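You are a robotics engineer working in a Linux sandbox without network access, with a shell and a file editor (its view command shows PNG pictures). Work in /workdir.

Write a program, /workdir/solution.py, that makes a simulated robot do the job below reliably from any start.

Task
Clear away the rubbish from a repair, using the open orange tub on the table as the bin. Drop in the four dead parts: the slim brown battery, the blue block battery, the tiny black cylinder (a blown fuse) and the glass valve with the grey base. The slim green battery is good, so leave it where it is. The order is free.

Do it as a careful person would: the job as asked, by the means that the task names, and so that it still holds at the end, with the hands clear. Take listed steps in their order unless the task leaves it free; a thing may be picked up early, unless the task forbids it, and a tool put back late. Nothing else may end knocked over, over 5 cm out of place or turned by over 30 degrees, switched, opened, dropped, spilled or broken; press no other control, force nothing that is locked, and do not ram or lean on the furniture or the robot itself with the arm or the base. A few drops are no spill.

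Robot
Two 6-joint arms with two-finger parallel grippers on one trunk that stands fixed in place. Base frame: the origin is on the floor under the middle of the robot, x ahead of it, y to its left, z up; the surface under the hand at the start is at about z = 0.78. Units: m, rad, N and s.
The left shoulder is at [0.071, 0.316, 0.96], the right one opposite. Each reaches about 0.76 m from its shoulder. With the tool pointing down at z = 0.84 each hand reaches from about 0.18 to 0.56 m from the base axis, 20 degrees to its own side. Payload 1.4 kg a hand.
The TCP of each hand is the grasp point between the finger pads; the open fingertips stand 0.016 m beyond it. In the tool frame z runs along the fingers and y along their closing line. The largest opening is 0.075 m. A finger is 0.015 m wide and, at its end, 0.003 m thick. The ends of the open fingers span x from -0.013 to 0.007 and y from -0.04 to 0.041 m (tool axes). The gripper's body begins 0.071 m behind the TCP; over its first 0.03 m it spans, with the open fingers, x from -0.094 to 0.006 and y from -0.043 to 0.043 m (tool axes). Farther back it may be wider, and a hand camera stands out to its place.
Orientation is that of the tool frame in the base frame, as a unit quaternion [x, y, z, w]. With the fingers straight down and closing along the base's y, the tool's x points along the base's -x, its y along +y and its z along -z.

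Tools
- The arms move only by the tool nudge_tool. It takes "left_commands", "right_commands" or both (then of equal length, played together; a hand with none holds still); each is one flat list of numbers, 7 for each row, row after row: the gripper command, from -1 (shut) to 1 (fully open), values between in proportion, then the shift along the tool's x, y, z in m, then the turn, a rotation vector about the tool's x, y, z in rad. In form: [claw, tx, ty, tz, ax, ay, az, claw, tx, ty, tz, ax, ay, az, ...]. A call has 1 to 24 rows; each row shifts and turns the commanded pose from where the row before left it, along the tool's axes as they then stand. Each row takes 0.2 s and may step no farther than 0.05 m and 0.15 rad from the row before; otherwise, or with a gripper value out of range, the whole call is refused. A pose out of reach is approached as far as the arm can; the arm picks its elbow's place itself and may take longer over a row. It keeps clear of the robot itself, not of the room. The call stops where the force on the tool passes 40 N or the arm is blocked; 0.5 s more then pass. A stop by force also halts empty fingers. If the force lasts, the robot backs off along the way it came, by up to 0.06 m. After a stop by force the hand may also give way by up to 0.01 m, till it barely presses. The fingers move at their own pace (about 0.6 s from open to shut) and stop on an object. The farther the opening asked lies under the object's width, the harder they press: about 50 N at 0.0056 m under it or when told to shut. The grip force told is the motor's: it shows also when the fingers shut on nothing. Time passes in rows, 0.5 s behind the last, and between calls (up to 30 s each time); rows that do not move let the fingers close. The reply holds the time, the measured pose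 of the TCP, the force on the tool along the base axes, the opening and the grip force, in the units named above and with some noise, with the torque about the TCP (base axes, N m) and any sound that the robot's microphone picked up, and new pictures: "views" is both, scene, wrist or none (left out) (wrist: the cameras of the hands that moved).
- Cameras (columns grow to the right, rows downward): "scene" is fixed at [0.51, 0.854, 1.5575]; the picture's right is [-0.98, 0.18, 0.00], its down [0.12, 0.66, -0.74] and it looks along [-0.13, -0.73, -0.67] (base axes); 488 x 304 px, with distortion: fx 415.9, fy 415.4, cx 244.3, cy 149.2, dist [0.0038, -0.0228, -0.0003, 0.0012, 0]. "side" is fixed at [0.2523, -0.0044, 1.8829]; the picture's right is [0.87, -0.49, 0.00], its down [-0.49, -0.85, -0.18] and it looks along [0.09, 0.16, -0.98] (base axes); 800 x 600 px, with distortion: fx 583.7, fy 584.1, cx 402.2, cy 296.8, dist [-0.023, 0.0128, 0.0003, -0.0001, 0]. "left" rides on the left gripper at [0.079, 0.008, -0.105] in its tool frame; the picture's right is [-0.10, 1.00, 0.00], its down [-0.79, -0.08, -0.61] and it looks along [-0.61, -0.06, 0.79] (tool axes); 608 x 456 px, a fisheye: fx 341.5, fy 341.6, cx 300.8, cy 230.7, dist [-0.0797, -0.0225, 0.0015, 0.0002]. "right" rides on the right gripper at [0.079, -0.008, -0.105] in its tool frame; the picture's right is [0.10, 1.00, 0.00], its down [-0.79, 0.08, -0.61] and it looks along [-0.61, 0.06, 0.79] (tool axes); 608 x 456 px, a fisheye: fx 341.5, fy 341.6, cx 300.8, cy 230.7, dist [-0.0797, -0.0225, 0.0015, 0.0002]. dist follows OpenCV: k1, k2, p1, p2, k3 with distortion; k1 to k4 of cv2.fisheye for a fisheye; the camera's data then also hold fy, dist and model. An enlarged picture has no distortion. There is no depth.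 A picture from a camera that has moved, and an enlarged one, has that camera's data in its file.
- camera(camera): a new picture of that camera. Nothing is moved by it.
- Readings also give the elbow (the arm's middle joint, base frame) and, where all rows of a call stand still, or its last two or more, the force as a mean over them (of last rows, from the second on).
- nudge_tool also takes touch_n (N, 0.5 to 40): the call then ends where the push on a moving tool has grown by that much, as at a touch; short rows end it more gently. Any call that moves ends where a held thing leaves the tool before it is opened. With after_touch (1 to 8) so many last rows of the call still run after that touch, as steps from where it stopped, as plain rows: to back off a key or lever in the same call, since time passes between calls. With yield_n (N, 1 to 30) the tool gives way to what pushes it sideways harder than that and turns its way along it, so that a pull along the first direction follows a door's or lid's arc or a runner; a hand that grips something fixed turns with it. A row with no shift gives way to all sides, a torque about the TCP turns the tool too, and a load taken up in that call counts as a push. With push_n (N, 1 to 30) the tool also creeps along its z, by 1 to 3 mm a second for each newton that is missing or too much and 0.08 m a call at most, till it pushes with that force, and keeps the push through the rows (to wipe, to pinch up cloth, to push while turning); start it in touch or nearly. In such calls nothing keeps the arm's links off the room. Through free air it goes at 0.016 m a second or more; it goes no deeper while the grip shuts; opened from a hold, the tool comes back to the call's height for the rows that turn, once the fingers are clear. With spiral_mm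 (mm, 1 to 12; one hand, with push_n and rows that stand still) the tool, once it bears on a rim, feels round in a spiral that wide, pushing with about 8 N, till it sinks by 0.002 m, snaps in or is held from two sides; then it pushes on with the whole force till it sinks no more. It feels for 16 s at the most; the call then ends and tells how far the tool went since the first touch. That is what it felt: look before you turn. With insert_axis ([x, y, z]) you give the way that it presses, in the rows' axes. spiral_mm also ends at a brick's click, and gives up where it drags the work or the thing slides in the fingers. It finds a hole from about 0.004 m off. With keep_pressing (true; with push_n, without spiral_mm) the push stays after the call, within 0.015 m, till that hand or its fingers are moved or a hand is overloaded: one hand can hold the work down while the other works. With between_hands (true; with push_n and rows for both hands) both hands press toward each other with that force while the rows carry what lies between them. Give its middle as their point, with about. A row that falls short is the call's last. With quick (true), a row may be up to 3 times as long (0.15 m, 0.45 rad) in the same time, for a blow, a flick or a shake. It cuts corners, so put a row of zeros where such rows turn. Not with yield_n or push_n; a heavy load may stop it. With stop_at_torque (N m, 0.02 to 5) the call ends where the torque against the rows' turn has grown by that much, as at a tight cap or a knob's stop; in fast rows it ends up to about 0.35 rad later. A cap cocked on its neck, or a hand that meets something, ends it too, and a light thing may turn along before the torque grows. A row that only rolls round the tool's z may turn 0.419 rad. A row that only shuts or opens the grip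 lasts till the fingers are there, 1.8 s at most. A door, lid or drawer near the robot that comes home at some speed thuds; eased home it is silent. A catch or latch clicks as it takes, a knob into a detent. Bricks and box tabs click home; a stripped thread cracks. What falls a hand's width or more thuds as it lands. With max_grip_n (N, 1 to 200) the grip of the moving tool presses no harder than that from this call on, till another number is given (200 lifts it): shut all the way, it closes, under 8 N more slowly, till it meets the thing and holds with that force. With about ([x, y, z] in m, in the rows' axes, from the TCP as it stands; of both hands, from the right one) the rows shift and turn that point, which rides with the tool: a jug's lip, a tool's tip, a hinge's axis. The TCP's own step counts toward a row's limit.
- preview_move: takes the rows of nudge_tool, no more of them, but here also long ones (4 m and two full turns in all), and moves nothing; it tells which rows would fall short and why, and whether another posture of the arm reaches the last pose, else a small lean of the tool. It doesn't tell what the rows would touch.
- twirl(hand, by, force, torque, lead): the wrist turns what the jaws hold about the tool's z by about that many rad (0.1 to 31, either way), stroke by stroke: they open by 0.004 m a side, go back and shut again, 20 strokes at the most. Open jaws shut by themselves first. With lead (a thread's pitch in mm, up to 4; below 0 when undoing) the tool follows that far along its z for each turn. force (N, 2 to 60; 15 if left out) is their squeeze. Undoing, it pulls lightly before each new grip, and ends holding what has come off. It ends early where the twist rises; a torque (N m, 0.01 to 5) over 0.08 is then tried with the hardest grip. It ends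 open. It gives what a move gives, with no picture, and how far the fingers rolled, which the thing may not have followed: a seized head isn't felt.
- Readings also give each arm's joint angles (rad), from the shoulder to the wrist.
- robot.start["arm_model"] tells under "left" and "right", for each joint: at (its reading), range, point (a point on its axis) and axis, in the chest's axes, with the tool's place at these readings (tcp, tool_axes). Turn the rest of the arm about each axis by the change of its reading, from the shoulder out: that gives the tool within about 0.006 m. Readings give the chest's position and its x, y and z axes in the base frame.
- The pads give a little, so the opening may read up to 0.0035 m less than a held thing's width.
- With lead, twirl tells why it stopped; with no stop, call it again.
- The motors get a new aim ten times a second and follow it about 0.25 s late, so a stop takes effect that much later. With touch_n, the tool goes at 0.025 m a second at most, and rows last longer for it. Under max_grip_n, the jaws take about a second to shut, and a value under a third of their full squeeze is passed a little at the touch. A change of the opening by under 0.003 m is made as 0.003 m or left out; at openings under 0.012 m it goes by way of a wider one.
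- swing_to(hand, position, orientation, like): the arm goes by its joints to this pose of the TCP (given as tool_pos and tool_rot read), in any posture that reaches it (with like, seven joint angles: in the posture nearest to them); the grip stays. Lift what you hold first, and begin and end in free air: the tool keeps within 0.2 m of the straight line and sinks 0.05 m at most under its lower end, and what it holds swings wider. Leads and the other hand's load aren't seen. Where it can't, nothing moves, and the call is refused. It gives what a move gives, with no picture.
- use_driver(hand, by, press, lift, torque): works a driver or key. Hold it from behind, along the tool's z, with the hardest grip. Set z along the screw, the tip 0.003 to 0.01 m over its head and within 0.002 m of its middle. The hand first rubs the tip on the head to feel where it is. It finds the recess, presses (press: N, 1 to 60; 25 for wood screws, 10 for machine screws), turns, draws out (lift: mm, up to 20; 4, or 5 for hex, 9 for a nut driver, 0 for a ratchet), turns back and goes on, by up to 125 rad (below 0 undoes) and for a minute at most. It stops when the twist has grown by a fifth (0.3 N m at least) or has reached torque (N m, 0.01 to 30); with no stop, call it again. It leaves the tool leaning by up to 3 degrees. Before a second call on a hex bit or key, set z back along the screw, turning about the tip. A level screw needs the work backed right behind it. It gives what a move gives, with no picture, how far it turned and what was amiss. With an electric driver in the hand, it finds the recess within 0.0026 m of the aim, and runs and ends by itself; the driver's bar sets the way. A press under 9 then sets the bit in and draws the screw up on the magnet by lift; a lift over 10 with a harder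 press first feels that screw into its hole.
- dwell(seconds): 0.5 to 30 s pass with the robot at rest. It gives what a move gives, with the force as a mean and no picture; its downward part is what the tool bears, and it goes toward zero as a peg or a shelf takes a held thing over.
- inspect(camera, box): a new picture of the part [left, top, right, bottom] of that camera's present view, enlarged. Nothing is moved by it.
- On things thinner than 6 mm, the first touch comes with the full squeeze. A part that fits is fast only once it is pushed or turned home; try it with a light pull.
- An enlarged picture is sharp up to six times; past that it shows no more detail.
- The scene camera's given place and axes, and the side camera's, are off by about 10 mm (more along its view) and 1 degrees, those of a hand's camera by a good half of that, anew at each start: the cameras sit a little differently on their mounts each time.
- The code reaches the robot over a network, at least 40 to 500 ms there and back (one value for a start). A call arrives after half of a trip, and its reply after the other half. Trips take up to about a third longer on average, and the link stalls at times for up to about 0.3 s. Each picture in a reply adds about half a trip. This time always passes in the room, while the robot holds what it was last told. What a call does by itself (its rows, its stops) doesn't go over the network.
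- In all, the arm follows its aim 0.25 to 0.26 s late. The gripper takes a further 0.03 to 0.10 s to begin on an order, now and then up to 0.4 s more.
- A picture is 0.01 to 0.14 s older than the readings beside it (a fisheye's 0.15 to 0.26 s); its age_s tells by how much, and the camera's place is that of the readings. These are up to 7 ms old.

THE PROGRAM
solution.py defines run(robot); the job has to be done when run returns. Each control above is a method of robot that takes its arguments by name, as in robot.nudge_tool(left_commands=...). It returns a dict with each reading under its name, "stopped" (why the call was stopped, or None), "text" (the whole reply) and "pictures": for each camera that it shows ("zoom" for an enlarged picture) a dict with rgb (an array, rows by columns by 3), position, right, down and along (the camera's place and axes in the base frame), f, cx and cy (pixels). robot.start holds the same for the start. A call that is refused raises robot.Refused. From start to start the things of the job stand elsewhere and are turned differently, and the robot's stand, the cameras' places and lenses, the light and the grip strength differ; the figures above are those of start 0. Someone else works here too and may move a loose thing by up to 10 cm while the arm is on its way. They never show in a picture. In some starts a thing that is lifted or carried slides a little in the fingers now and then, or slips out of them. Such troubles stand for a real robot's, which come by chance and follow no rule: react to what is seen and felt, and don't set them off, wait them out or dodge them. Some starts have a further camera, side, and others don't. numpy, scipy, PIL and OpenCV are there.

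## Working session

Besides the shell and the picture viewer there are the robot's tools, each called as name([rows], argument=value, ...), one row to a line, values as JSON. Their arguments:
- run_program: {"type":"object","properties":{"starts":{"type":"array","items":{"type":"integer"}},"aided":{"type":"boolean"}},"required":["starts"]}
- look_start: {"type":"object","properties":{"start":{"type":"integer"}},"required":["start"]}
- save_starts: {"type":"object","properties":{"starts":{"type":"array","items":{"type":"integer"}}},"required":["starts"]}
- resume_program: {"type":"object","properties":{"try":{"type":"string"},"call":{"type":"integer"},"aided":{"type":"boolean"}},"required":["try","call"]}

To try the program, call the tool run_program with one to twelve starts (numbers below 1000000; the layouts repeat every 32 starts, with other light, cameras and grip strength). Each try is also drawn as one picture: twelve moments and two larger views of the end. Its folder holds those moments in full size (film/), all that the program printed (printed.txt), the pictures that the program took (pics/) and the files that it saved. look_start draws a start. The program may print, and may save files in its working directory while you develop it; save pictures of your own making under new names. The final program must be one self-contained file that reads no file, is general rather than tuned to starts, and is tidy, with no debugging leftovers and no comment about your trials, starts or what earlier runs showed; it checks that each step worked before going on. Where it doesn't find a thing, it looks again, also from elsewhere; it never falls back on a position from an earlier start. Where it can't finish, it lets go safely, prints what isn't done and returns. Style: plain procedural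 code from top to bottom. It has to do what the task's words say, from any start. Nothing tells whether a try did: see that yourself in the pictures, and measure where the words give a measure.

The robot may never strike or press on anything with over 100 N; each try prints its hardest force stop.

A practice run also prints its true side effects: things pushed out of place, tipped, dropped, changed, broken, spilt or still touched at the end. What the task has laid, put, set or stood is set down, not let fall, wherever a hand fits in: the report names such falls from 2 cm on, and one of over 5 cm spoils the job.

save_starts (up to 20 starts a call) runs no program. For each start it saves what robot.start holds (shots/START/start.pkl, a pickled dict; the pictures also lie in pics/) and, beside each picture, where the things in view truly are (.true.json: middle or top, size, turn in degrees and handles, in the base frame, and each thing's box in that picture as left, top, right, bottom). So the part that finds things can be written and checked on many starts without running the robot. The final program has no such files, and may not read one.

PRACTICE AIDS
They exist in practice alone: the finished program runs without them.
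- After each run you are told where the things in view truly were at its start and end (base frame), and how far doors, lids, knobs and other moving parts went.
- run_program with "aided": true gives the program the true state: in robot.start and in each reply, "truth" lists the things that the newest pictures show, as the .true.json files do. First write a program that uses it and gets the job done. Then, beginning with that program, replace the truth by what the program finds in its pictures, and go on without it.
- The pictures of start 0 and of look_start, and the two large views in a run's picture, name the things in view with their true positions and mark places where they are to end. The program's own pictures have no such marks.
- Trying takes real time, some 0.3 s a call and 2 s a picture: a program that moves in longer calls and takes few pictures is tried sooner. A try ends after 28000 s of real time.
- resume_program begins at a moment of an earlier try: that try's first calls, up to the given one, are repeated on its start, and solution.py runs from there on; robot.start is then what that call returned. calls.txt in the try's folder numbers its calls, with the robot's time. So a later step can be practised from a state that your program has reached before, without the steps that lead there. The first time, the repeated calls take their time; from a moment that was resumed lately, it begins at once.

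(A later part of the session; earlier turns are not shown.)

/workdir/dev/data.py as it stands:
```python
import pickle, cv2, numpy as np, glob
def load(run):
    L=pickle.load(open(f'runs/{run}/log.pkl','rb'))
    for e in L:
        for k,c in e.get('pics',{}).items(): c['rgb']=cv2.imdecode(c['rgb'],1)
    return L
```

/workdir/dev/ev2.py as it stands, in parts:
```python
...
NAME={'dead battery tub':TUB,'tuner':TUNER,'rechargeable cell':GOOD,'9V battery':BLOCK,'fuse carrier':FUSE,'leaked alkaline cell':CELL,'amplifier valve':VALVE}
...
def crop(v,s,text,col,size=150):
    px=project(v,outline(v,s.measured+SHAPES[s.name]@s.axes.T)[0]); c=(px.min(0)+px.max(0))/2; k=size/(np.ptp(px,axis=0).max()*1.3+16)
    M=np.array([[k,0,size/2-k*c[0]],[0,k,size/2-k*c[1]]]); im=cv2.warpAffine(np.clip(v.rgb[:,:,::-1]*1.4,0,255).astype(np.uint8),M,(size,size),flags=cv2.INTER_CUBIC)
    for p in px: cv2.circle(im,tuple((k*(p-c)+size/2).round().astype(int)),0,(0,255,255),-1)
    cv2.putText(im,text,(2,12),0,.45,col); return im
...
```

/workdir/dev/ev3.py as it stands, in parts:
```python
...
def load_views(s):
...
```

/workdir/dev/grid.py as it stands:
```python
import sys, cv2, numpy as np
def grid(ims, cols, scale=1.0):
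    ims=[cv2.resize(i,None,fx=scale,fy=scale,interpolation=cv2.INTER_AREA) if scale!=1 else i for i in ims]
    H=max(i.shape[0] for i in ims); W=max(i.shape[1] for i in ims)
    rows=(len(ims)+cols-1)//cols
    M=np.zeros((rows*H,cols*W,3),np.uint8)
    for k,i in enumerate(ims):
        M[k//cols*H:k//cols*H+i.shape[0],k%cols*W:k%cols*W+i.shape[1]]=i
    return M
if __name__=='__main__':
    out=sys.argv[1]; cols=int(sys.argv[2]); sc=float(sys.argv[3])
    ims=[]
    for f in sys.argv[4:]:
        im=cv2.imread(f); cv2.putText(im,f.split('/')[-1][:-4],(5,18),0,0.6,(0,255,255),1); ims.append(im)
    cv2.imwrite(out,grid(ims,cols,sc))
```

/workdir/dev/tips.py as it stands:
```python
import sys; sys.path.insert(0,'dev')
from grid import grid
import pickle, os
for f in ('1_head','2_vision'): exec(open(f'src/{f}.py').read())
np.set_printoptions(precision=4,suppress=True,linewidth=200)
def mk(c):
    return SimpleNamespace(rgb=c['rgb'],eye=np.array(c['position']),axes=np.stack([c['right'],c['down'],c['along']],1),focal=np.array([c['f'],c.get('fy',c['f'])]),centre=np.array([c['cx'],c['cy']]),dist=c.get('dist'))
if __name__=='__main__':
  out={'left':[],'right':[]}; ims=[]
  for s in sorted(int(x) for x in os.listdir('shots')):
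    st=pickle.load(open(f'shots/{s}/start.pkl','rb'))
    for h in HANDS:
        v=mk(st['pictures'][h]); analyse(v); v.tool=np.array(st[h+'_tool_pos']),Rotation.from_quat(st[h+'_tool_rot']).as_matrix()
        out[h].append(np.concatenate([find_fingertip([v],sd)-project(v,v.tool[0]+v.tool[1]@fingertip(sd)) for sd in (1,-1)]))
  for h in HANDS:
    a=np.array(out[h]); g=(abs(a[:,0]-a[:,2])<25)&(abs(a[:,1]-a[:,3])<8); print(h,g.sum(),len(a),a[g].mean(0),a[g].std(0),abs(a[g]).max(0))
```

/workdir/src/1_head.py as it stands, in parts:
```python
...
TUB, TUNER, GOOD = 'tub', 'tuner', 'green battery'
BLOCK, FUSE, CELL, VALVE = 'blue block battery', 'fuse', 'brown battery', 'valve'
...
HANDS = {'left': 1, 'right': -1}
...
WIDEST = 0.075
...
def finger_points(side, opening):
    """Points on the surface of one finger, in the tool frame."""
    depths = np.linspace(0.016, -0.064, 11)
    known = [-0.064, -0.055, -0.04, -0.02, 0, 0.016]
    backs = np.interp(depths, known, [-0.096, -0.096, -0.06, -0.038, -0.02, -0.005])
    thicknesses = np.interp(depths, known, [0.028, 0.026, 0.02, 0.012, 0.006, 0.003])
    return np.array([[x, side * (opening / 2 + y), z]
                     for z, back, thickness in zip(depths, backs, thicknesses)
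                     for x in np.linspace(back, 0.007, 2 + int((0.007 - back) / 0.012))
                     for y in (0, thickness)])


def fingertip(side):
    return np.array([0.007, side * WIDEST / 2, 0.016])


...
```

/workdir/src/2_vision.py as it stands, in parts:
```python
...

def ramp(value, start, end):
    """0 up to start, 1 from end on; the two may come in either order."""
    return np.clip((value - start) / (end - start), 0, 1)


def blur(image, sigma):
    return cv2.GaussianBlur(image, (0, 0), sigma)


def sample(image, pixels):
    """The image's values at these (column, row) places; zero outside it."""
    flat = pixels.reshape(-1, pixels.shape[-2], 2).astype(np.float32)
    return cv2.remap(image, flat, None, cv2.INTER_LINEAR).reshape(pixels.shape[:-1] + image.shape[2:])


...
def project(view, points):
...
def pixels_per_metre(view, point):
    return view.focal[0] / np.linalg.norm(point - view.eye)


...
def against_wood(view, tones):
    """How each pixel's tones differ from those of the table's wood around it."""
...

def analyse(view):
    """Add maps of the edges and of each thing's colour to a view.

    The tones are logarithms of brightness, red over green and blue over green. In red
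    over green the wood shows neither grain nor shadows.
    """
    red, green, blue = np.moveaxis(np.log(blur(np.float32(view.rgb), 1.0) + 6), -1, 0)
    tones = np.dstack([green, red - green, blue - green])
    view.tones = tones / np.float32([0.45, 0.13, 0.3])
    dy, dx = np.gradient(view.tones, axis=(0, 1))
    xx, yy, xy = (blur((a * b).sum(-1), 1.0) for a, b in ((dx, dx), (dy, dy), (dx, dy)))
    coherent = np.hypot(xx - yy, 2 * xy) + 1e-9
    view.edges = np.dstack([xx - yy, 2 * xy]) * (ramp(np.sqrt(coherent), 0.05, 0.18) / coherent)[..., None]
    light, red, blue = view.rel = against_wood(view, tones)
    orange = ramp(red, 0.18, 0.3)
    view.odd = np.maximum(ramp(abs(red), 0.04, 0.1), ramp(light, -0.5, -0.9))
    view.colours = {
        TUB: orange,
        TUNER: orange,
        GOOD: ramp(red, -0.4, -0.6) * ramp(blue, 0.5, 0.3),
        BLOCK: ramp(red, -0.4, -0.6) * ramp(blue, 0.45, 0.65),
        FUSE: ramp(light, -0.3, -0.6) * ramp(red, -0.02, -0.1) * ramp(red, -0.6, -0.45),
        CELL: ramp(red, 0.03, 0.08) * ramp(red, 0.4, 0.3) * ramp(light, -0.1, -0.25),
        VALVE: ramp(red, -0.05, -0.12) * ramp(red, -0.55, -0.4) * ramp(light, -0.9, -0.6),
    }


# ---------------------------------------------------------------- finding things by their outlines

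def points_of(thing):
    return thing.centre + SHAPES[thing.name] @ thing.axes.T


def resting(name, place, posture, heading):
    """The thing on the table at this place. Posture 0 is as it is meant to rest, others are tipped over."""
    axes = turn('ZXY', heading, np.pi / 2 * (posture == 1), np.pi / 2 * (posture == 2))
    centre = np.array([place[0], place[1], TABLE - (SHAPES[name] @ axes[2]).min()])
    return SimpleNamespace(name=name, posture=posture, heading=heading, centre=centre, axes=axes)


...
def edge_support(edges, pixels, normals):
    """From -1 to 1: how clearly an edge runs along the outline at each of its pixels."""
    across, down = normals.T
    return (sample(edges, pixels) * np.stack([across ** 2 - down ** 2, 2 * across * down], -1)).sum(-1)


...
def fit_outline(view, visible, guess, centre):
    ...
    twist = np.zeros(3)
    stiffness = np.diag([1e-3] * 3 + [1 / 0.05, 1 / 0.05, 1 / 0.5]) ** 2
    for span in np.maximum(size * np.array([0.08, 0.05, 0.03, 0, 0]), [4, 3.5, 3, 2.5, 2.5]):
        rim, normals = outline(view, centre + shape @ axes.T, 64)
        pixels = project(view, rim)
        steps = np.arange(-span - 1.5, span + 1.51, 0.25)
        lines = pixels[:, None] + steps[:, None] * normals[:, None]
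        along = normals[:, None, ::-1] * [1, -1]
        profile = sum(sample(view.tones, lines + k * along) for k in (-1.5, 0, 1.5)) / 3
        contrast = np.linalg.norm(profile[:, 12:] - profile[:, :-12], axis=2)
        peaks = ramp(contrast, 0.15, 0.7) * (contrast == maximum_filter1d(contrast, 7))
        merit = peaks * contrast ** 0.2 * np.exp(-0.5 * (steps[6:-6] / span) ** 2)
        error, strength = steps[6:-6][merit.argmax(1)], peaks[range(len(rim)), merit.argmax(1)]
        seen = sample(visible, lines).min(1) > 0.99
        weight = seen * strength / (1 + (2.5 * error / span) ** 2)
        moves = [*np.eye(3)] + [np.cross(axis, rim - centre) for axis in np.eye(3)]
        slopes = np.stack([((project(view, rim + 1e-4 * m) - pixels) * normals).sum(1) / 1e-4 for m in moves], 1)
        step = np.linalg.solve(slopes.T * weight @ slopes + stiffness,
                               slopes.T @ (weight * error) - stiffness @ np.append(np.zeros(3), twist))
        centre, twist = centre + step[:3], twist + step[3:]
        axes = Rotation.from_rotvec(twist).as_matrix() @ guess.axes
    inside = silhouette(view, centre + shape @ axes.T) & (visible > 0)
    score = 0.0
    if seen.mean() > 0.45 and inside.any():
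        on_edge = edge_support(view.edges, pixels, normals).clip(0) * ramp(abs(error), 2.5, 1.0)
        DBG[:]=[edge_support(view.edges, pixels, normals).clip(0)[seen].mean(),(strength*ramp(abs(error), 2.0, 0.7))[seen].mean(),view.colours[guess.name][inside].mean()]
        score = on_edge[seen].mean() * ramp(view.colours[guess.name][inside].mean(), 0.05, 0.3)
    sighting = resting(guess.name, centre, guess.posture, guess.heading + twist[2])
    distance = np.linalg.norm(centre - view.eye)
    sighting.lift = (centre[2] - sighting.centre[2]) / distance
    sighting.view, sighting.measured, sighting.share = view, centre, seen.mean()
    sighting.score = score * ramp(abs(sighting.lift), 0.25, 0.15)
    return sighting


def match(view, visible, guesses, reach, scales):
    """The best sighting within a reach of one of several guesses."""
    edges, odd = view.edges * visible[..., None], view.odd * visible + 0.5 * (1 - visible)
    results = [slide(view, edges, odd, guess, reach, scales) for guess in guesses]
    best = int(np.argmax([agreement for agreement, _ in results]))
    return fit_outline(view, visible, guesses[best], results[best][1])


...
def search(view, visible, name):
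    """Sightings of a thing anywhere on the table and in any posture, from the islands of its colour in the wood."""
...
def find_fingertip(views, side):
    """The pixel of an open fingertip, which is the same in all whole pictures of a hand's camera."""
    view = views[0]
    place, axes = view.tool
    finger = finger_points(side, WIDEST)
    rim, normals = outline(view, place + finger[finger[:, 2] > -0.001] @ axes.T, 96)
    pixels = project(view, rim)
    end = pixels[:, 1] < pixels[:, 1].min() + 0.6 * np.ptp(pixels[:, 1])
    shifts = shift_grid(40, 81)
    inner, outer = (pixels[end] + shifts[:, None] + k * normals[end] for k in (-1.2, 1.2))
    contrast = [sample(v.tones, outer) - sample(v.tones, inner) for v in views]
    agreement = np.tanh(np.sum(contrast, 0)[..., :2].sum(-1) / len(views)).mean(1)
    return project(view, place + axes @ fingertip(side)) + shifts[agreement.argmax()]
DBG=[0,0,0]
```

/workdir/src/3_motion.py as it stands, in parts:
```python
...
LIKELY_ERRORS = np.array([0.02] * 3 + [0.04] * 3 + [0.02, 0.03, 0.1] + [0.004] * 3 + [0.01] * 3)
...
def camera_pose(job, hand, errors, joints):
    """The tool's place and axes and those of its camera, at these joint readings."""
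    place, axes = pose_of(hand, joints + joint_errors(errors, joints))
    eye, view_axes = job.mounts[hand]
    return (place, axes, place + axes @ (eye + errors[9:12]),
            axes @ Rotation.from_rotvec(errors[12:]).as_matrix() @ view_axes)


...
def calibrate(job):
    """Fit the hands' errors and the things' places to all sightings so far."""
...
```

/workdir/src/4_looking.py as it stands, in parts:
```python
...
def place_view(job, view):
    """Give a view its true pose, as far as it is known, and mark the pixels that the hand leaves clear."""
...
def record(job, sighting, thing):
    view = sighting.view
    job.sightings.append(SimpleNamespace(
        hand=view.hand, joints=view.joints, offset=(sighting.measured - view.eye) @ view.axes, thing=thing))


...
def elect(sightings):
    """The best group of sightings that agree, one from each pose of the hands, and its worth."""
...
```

View /workdir/dev/v.png

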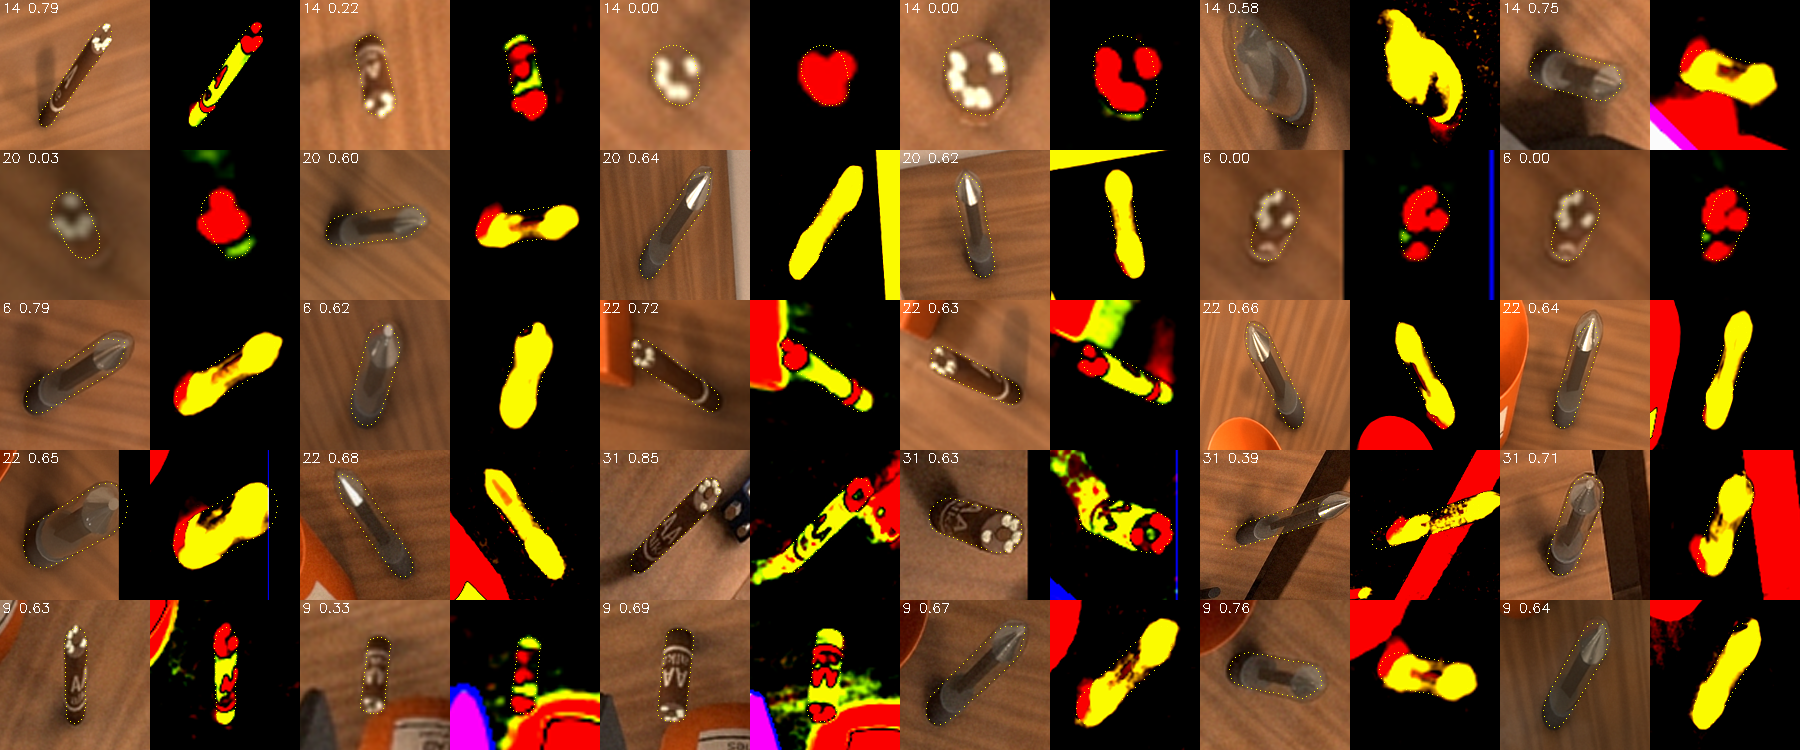

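View /workdir/dev/h.png

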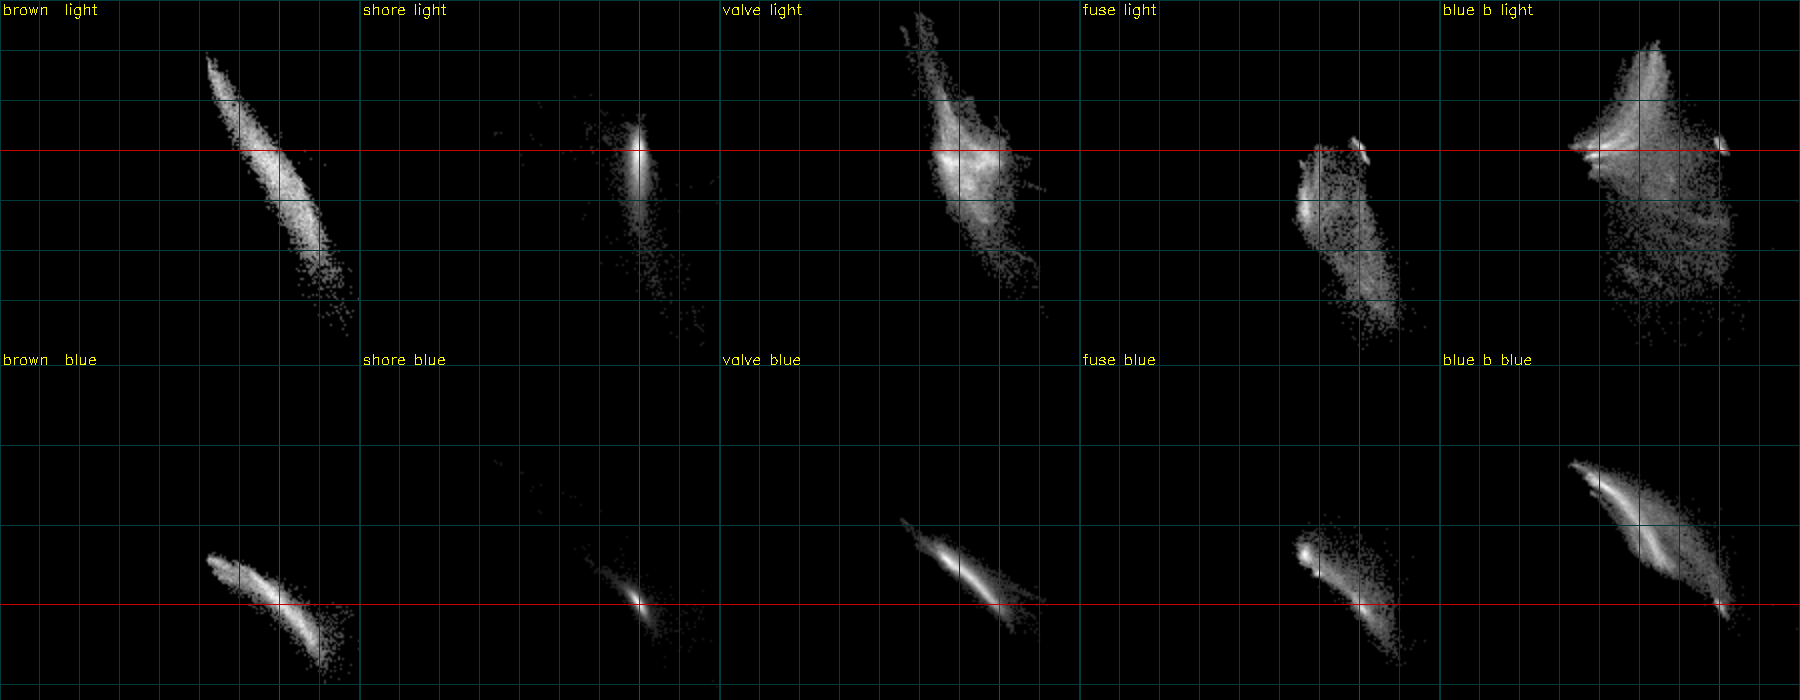

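```bash
cd /workdir && python3 - <<'E'
s=open('src/2_vision.py').read()
a=s.index('def analyse('); b=s.index('# ---------------------------------------------------------------- finding')
s=s[:a]+'''def analyse(view):
    """Add maps of the edges and of each thing's colour to a view."""
    view.smooth = blur(np.float32(view.rgb), 1.0) + 6
    tones = np.log(view.smooth) @ TONES
    dy, dx = np.gradient(tones / CLEAR_STEP, axis=(0, 1))
    xx, yy, xy = (blur((a * b).sum(-1), 1.0) for a, b in ((dx, dx), (dy, dy), (dx, dy)))
    coherent = np.hypot(xx - yy, 2 * xy) + 1e-9
    view.edges = np.dstack([xx - yy, 2 * xy]) * (ramp(np.sqrt(coherent), 0.05, 0.18) / coherent)[..., None]
    light, red, blue = view.rel = against_wood(view, tones)
    view.odd = np.maximum(ramp(abs(red), 0.05, 0.11), ramp(light, -0.5, -0.9))
    orange = ramp(red, 0.18, 0.3) * ramp(light, -1.6, -1.3)
    cold = ramp(red, -0.33, -0.45)
    grey = ramp(red, -0.09, -0.15) * (1 - cold)
    brown = ramp(red, 0.03, 0.08) * ramp(red, 0.35, 0.25) * ramp(light, -0.1, -0.25) * ramp(light, -1.3, -1.0)
    view.colours = {
        TUB: orange,
        TUNER: orange,
        GOOD: cold * ramp(blue + 0.6 * red, 0.05, -0.05),
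        BLOCK: cold * ramp(blue + 0.6 * red, 0.05, 0.15),
        FUSE: np.maximum(ramp(light, -0.7, -1.0), grey * ramp(light, -0.15, -0.35)),
        CELL: np.maximum(brown, grey * ramp(light, 0.15, 0.35)),
        VALVE: grey * ramp(light, -0.9, -0.6) * ramp(light, 0.4, 0.15),
    }


'''+s[b:]
s=s.replace('''def ramp(value''','''# The tones of a pixel are the logarithms of its green, of red over green and of blue over
# green. In red over green the wood shows neither grain nor shadows.
TONES = np.float32([[0, 1, 0], [1, -1, -1], [0, 0, 1]])
CLEAR_STEP = np.float32([0.45, 0.13, 0.3])


def ramp(value''',1)
s=s.replace("    return view.focal[0] / np.linalg.norm(point - view.eye)\n","    return np.linalg.norm(project(view, point + 0.001 * np.eye(3)) - project(view, point), 2) / 0.001\n")
s=s.replace('''        profile = sum(sample(view.tones, lines + k * along) for k in (-1.5, 0, 1.5)) / 3
''','''        profile = sum(sample(view.smooth, lines + k * along) for k in (-1.5, 0, 1.5)) + 1
        profile = profile / profile.mean(1, keepdims=True) @ TONES / CLEAR_STEP
''')
s=s.replace('''        on_edge = edge_support(view.edges, pixels, normals).clip(0) * ramp(abs(error), 2.5, 1.0)
''','''        on_edge = (edge_support(view.edges, pixels, normals).clip(0) + strength * ramp(abs(error), 2.0, 0.7)) / 2
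''').replace("[inside].mean(), 0.05, 0.3)","[inside].mean(), 0.05, 0.25)")
s=s.replace('''    contrast = [sample(v.tones, outer) - sample(v.tones, inner) for v in views]
    agreement = np.tanh(np.sum(contrast, 0)[..., :2].sum(-1) / len(views)).mean(1)
''','''    red = np.mean([v.smooth[..., 0] for v in views], 0)
    agreement = np.tanh((sample(red, outer) - sample(red, inner)) / 25).mean(1)
''')
open('src/2_vision.py','w').write(s)
E
python3 dev/ev3.py; python3 dev/tips.py
```

```text
edge peak colour shore lift range prop score
('brown battery', True) 44
[[ 0.54  0.73  0.31  0.   -0.15  1.02  1.    0.62]
 [ 0.64  0.8   0.45  0.   -0.04  1.05  1.    0.71]
 [ 0.74  0.89  0.57  0.13 -0.01  1.18  1.    0.8 ]] 0.9318181818181818
('brown battery', False) 26
[[ 0.51  0.74  0.21  0.   -0.15  1.02  0.    0.37]
 [ 0.57  0.81  0.38  0.   -0.04  1.05  1.    0.69]
 [ 0.71  0.95  0.54  0.11 -0.01  1.19  1.    0.83]] 0.8076923076923077
('valve', True) 41
[[ 0.75  0.56  0.46  0.   -0.09  1.02  0.    0.68]
 [ 0.83  0.67  0.61  0.01 -0.05  1.07  1.    0.75]
 [ 0.9   0.81  0.7   0.2  -0.01  1.13  1.    0.83]] 0.8536585365853658
('valve', False) 15
[[ 0.75  0.69  0.45  0.   -0.09  1.05  0.    0.71]
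 [ 0.79  0.8   0.59  0.03 -0.06  1.09  1.    0.79]
 [ 0.86  0.88  0.7   0.18 -0.03  1.13  1.    0.87]] 0.7333333333333333
('fuse', False) 28
[[ 0.91  1.    0.53  0.   -0.05  1.03  1.    0.95]
 [ 0.95  1.    0.66  0.   -0.04  1.05  1.    0.97]
 [ 0.97  1.    0.73  0.   -0.02  1.08  1.    0.98]] 1.0
('fuse', True) 65
[[ 0.89  0.91  0.49  0.   -0.04  0.99  1.    0.93]
 [ 0.95  0.99  0.7   0.   -0.02  1.03  1.    0.97]
 [ 0.98  1.    0.84  0.04  0.01  1.05  1.    0.99]] 1.0
('blue block battery', False) 29
[[ 0.79  0.8   0.37  0.   -0.08  0.99  0.8   0.71]
 [ 0.84  0.92  0.52  0.02 -0.03  1.04  1.    0.87]
 [ 0.89  0.96  0.65  0.1   0.01  1.14  1.    0.91]] 0.896551724137931
('blue block battery', True) 55
[[ 0.78  0.84  0.32  0.   -0.06  1.    1.    0.81]
 [ 0.85  0.9   0.51  0.02 -0.02  1.02  1.    0.88]
 [ 0.89  0.97  0.66  0.11  0.    1.09  1.    0.91]] 0.9272727272727272
left 41 42 [-0.9268  2.9512 -1.561   3.0488] [6.6677 8.7651 7.0609 8.4765] [18. 25. 16. 23.]
right 31 42 [-0.3871  2.8065 -0.2581  3.6774] [10.5759  9.842   9.2177  9.5559] [22. 19. 21. 20.]
```

```bash
cd /workdir && python3 - <<'E'
s=open('src/1_head.py').read()
s=s.replace("np.linspace(0.016, -0.064, 11)","np.linspace(0.0153, -0.064, 11)").replace("np.linspace(back, 0.007, 2 + int((0.007 - back) / 0.012))","np.linspace(back, 0.006, 2 - int(back / 0.012))").replace("[0.007, side * WIDEST / 2, 0.016]","[0.006, side * WIDEST / 2, 0.0153]").replace("-0.038, -0.02, -0.005]","-0.038, -0.021, -0.005]")
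open('src/1_head.py','w').write(s)
E
python3 dev/tips.py
cat > dev/ev4.py <<'E'
import sys; sys.path.insert(0,'dev')
from ev2 import *
from tips import mk; from data import load
ims=[]
want={(22,VALVE),(10,VALVE),(20,VALVE),(22,CELL),(10,CELL),(22,FUSE),(10,BLOCK),(20,BLOCK),(22,TUB),(10,TUB),(23,TUB),(23,BLOCK)}
for s in (22,10,20,23):
    for e in load(f'006_start{s}'):
        if e['tag']=='hoverz' and e['back']==0.06 and e['pics'] and (s,NAME[e['name']]) in want:
            n=NAME[e['name']]; v=mk(e['pics']['zoom']); analyse(v); vis=np.ones(v.rgb.shape[:2],np.float32)
            t=[t for t in e['truth'] if t['name']==e['name']]
            if not t: continue
            x=match(v,vis,[resting(n,t[0]['centre'],0,np.radians(t[0]['yaw']))],0.02,(0.9,0.95,1,1.05,1.1))
            ims.append(crop(v,x,'%d %.2f %.3f'%(s,x.score,np.linalg.norm(x.measured-v.eye)/np.linalg.norm(t[0]['centre']-v.eye)),(255,255,255),450))
cv2.imwrite('dev/v.png',grid(ims,4))
E
python3 dev/ev4.py
```

```text
left 41 42 [-1.2683  0.122  -1.7561  0.439 ] [6.6186 8.7435 7.1082 8.4883] [18. 22. 16. 21.]
right 31 42 [-0.1935  0.129   0.0968  1.0645] [10.5904  9.6478  9.078   9.5375] [22. 21. 20. 17.]
```

View /workdir/dev/v.png

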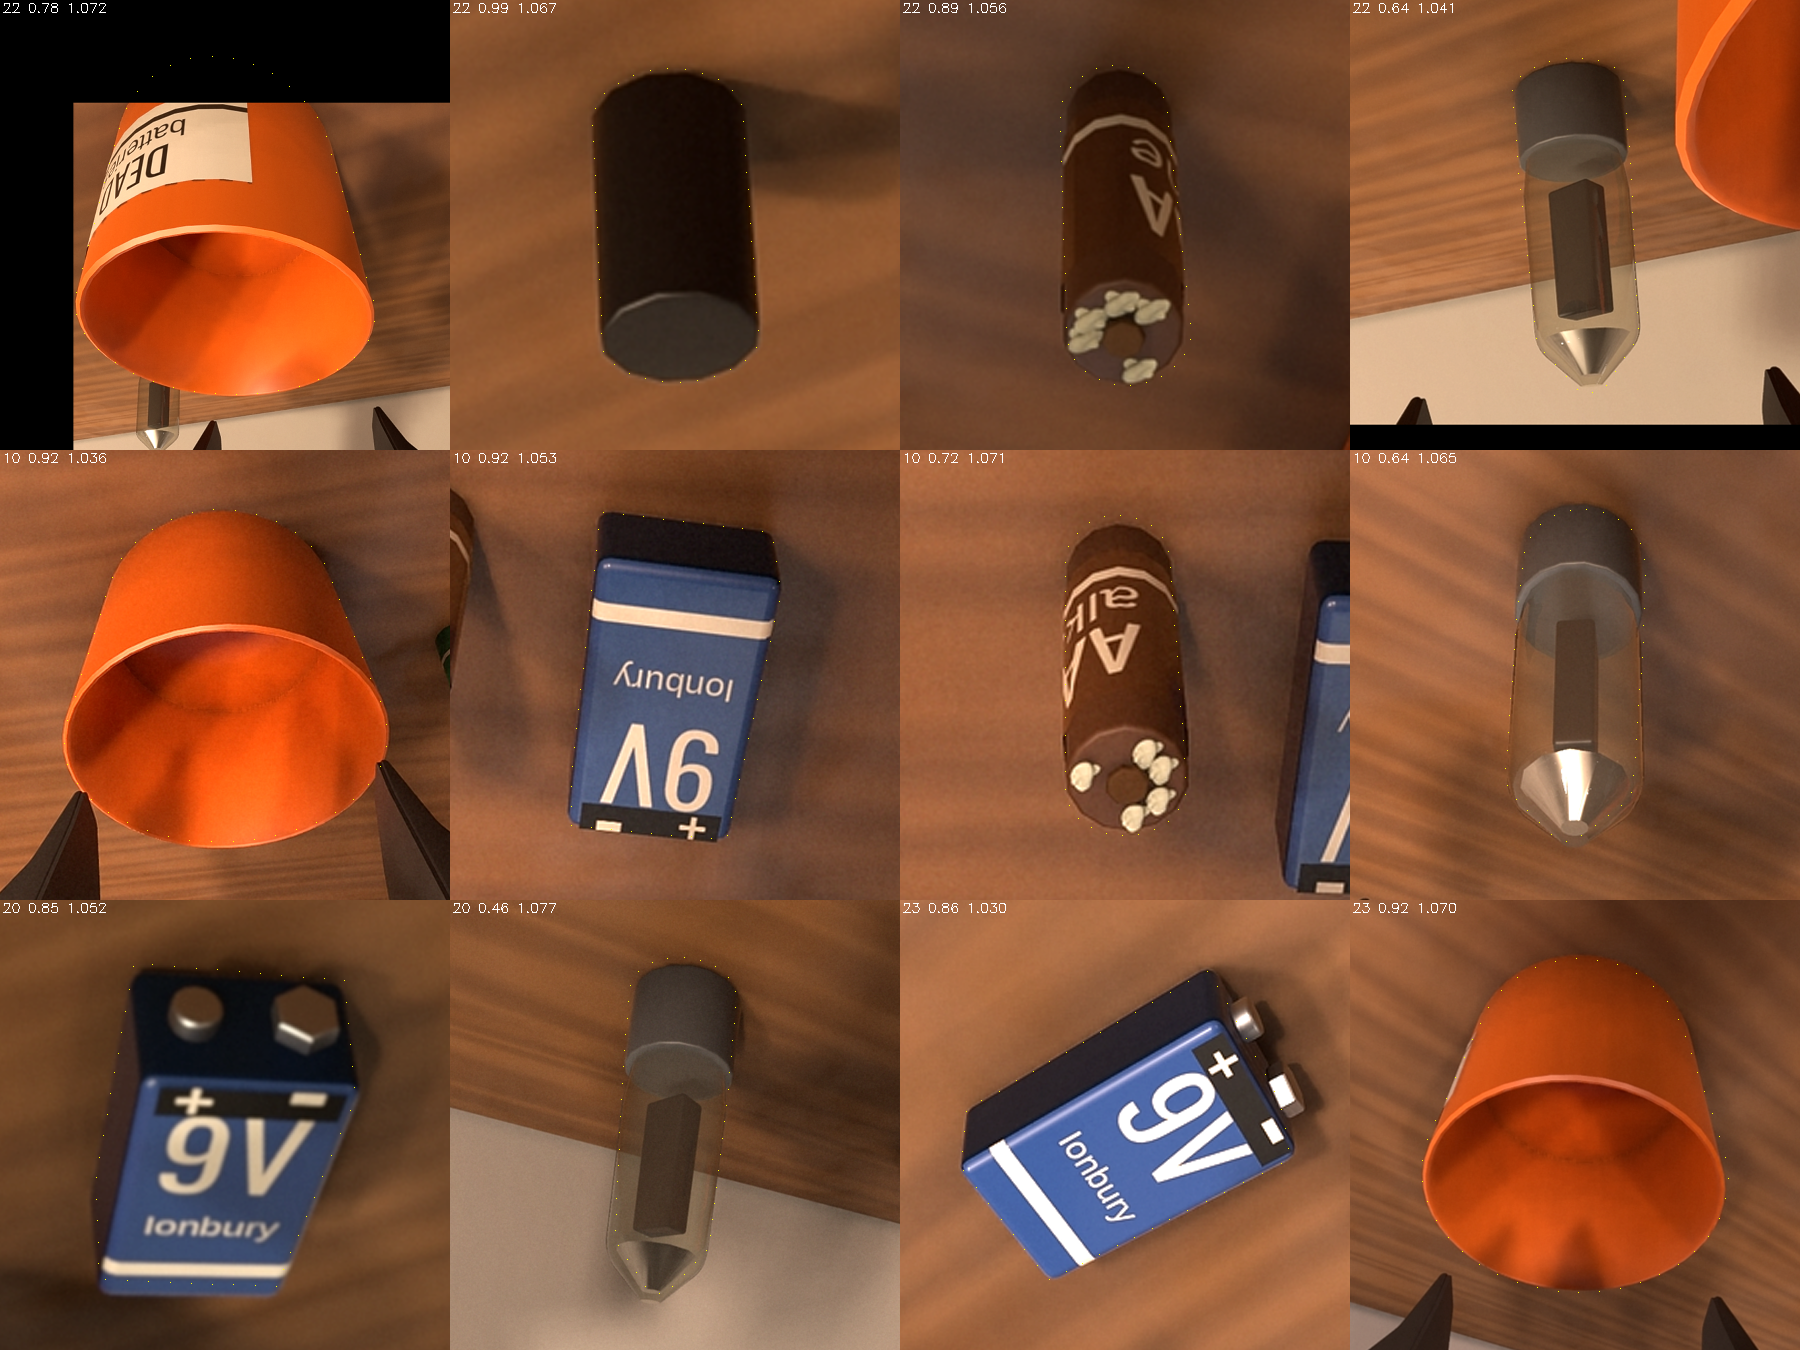

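```bash
cd /workdir && cat > dev/ev5.py <<'E'
import sys; sys.path.insert(0,'dev')
from ev3 import *
from data import load
def collect(s):
    job,views,T=load_views(s); th={}; S=[]
    for n in (TUB,GOOD,BLOCK,FUSE):
        g,w=elect([x for v in views for x in search(v,np.float32(v.clear),n) if x.score>0.35])
        th[n]=resting(n,g[0].centre,0,g[0].heading)
        for x in g: record(job,x,th[n])
    calibrate(job)
    for v in views: place_view(job,v)
    ns=[n for n in th if n in T]; A=np.linalg.lstsq(np.array([[1,0,-T[n]['centre'][1]] for n in ns]+[[0,1,T[n]['centre'][0]] for n in ns]),np.array([(th[n].centre-T[n]['centre'])[k] for k in (0,1) for n in ns]),rcond=None)[0]
    if os.path.exists(f'runs/006_start{s}') and 0: pass
    for n in T:
        c=T[n]['centre']; g=resting(n,(c[0]+A[0]-A[2]*c[1],c[1]+A[1]+A[2]*c[0]),0,np.radians(T[n]['yaw']))
        for v in views:
            px=project(v,points_of(g)); vis=np.float32(v.clear); d=np.linalg.norm(g.centre-v.eye)
            if sample(vis,px).mean()<0.9 or d>0.6: continue
            x=match(v,vis,[g],0.02,(0.92,0.96,1,1.04))
            if x.score>0.6: S.append((v.hand,v.joints,(x.measured-v.eye)@v.axes,n,resting(n,c,0,0).centre,v.dist is None,x.score))
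    return job.mounts,job.fingertips,S
pickle.dump({s:collect(s) for s in (14,20,6,22,31,9,21)},open('dev/sight.pkl','wb'))
E
cat > dev/ev6.py <<'E'
import sys; sys.path.insert(0,'dev')
from ev2 import *
D=pickle.load(open('dev/sight.pkl','rb')); RR={}; E=[]
for s,(mounts,tips,S) in D.items():
    job=SimpleNamespace(mounts=mounts)
    for h in HANDS:
        o=[x for x in S if x[0]==h]; J=np.array([x[1] for x in o]); O=np.array([x[2] for x in o]); C=np.array([x[4] for x in o]); d=np.linalg.norm(O,axis=1,keepdims=True)
        def ex(e):
            _,_,eye,A=camera_pose(job,h,e,J); return np.einsum('ni,nij->nj',C-eye,A)
        out=[]
        for sag in (1e-4,1):
            L=LIKELY_ERRORS*1.5; L[6:9]*=sag
            def res(e):
                p,R,eye,A=camera_pose(job,h,e,J[0])
                return np.concatenate([(np.cross(ex(e),O/d)/0.001).ravel(),e/L,*[np.cross((p+R@t-eye)@A,dd)/0.0003 for t,dd in tips[h]]])
            e=least_squares(res,np.zeros(15),loss='soft_l1',x_scale=L).x; r=np.linalg.norm(np.cross(ex(e),O/d),axis=1)*1000
            out.append('med %.1f p90 %.1f'%(np.median(r),np.percentile(r,90)))
        print(s,h,len(o),out,np.degrees(e[:6]).round(1),e[6:9].round(3),(e[9:12]*1000).round(1),np.degrees(e[12:]).round(1)); E.append(e)
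        for x,q in zip(o,d[:,0]/np.linalg.norm(ex(e),axis=1)): RR.setdefault((x[3],x[5]),[]).append(q)
for k in sorted(RR): print(k,len(RR[k]),np.percentile(RR[k],[10,50,90]))
print(np.mean(E,0).round(4),np.std(E,0).round(4),sep='\n')
E
python3 dev/ev5.py && python3 dev/ev6.py
```

```text
14 left 19 ['med 1.4 p90 2.6', 'med 1.4 p90 2.0'] [ 0.3 -0.2  0.2  0.5 -0.6  2.1] [ 0.009  0.002 -0.193] [ 2.2 -1.3  6.7] [ 0.1 -0.5  0.2]
14 right 52 ['med 3.9 p90 6.5', 'med 2.6 p90 8.2'] [-0.3  3.1 -1.6  6.1 -1.2  4.2] [-0.005 -0.08  -1.277] [-5.  -5.  -5.1] [-0.7  1.3 -0.5]
20 left 22 ['med 1.6 p90 5.4', 'med 1.4 p90 4.0'] [-0.2  0.7 -0.8  3.   1.1 -3.5] [-0.    -0.008 -0.387] [ 3.1  2.7 -3.5] [0.1 0.6 0.7]
20 right 16 ['med 0.8 p90 1.1', 'med 0.6 p90 1.2'] [ 1.8 -0.5 -1.6  0.6 -3.6 -0.2] [ 0.034 -0.01   0.057] [ 6.1 -2.4 -4.1] [-0.4 -0.3 -0.1]
6 left 45 ['med 2.8 p90 6.1', 'med 2.1 p90 3.2'] [ 0.3  1.5 -2.1  5.9  1.3  1.5] [ 0.114 -0.065 -1.363] [-6.2  5.8 -2.1] [ 0.4  1.8 -0.1]
6 right 24 ['med 1.4 p90 2.5', 'med 1.2 p90 2.3'] [ 0.6 -1.4  0.1 -1.1 -0.9  0.9] [0.034 0.007 0.192] [ 7.  -0.6  1.4] [-0.4 -0.7 -0.2]
22 left 44 ['med 1.8 p90 3.8', 'med 1.9 p90 3.5'] [ 0.4  2.  -2.6  2.5 -1.2  0.1] [-0.017 -0.01  -0.125] [11.6 -1.9 -8.4] [ 0.2 -0.6  0.6]
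22 right 16 ['med 1.3 p90 3.4', 'med 1.0 p90 3.3'] [ 0.6  1.5 -2.8  1.2 -1.   0.9] [-0.03  -0.011  0.16 ] [-0.4  0.5 -2.1] [ 0.  -0.1 -0.1]
31 left 28 ['med 3.0 p90 5.0', 'med 1.6 p90 5.9'] [ 0.3  0.8  0.2  3.9  0.7 -0.8] [ 0.028 -0.035 -1.069] [-6.4 -1.9  6.4] [0.5 1.1 0.2]
31 right 41 ['med 1.2 p90 3.0', 'med 0.9 p90 2.6'] [-0.2  1.4 -0.5 -1.  -0.2 -4.4] [-0.137  0.012  0.722] [ 8.3 -4.4 -4.3] [ 0.3 -0.9  0.3]
9 left 32 ['med 1.1 p90 2.7', 'med 1.3 p90 2.5'] [ 0.5 -0.1 -0.3 -0.6 -0.8 -0.3] [-0.014  0.011  0.209] [11.1 -0.8 -5.9] [-0.4 -0.6  0.6]
9 right 29 ['med 2.0 p90 4.1', 'med 1.4 p90 5.0'] [ 1.1  0.7 -0.3  2.4 -2.3  3.5] [-0.009 -0.018 -0.46 ] [-6.5 -3.  -0.8] [-0.8  0.6  0.3]
21 left 47 ['med 0.8 p90 1.9', 'med 0.8 p90 1.9'] [-0.2 -0.4 -0.  -0.4  0.1 -1.2] [-0.018  0.02   0.041] [ 6.   3.3 -2. ] [ 0.3  0.1 -0.4]
21 right 13 ['med 2.6 p90 8.8', 'med 0.9 p90 4.0'] [ 0.1  0.8  2.4  4.5 -0.3 -5.9] [ 0.008  0.006 -1.524] [-11.5  -4.2   7.6] [ 0.1  2.3 -1.1]
('blue block battery', False) 29 [1.006 1.05  1.118]
('blue block battery', True) 56 [1.002 1.038 1.111]
('brown battery', False) 20 [1.039 1.074 1.206]
('brown battery', True) 38 [1.033 1.066 1.168]
('fuse', False) 29 [1.047 1.061 1.093]
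('fuse', True) 65 [1.007 1.043 1.068]
('green battery', False) 16 [1.072 1.094 1.127]
('green battery', True) 40 [1.037 1.069 1.102]
('tub', False) 13 [1.001 1.011 1.021]
('tub', True) 33 [1.    1.013 1.025]
('tuner', False) 10 [1.01  1.019 1.048]
('tuner', True) 19 [1.007 1.022 1.033]
('valve', False) 17 [1.059 1.115 1.147]
('valve', True) 43 [1.032 1.091 1.151]
[ 0.006  0.013 -0.012  0.035 -0.011 -0.004 -0.    -0.013 -0.358  0.001 -0.001 -0.001 -0.001  0.005  0.001]
[0.009 0.02  0.023 0.041 0.022 0.048 0.051 0.028 0.666 0.007 0.003 0.005 0.007 0.017 0.008]
```

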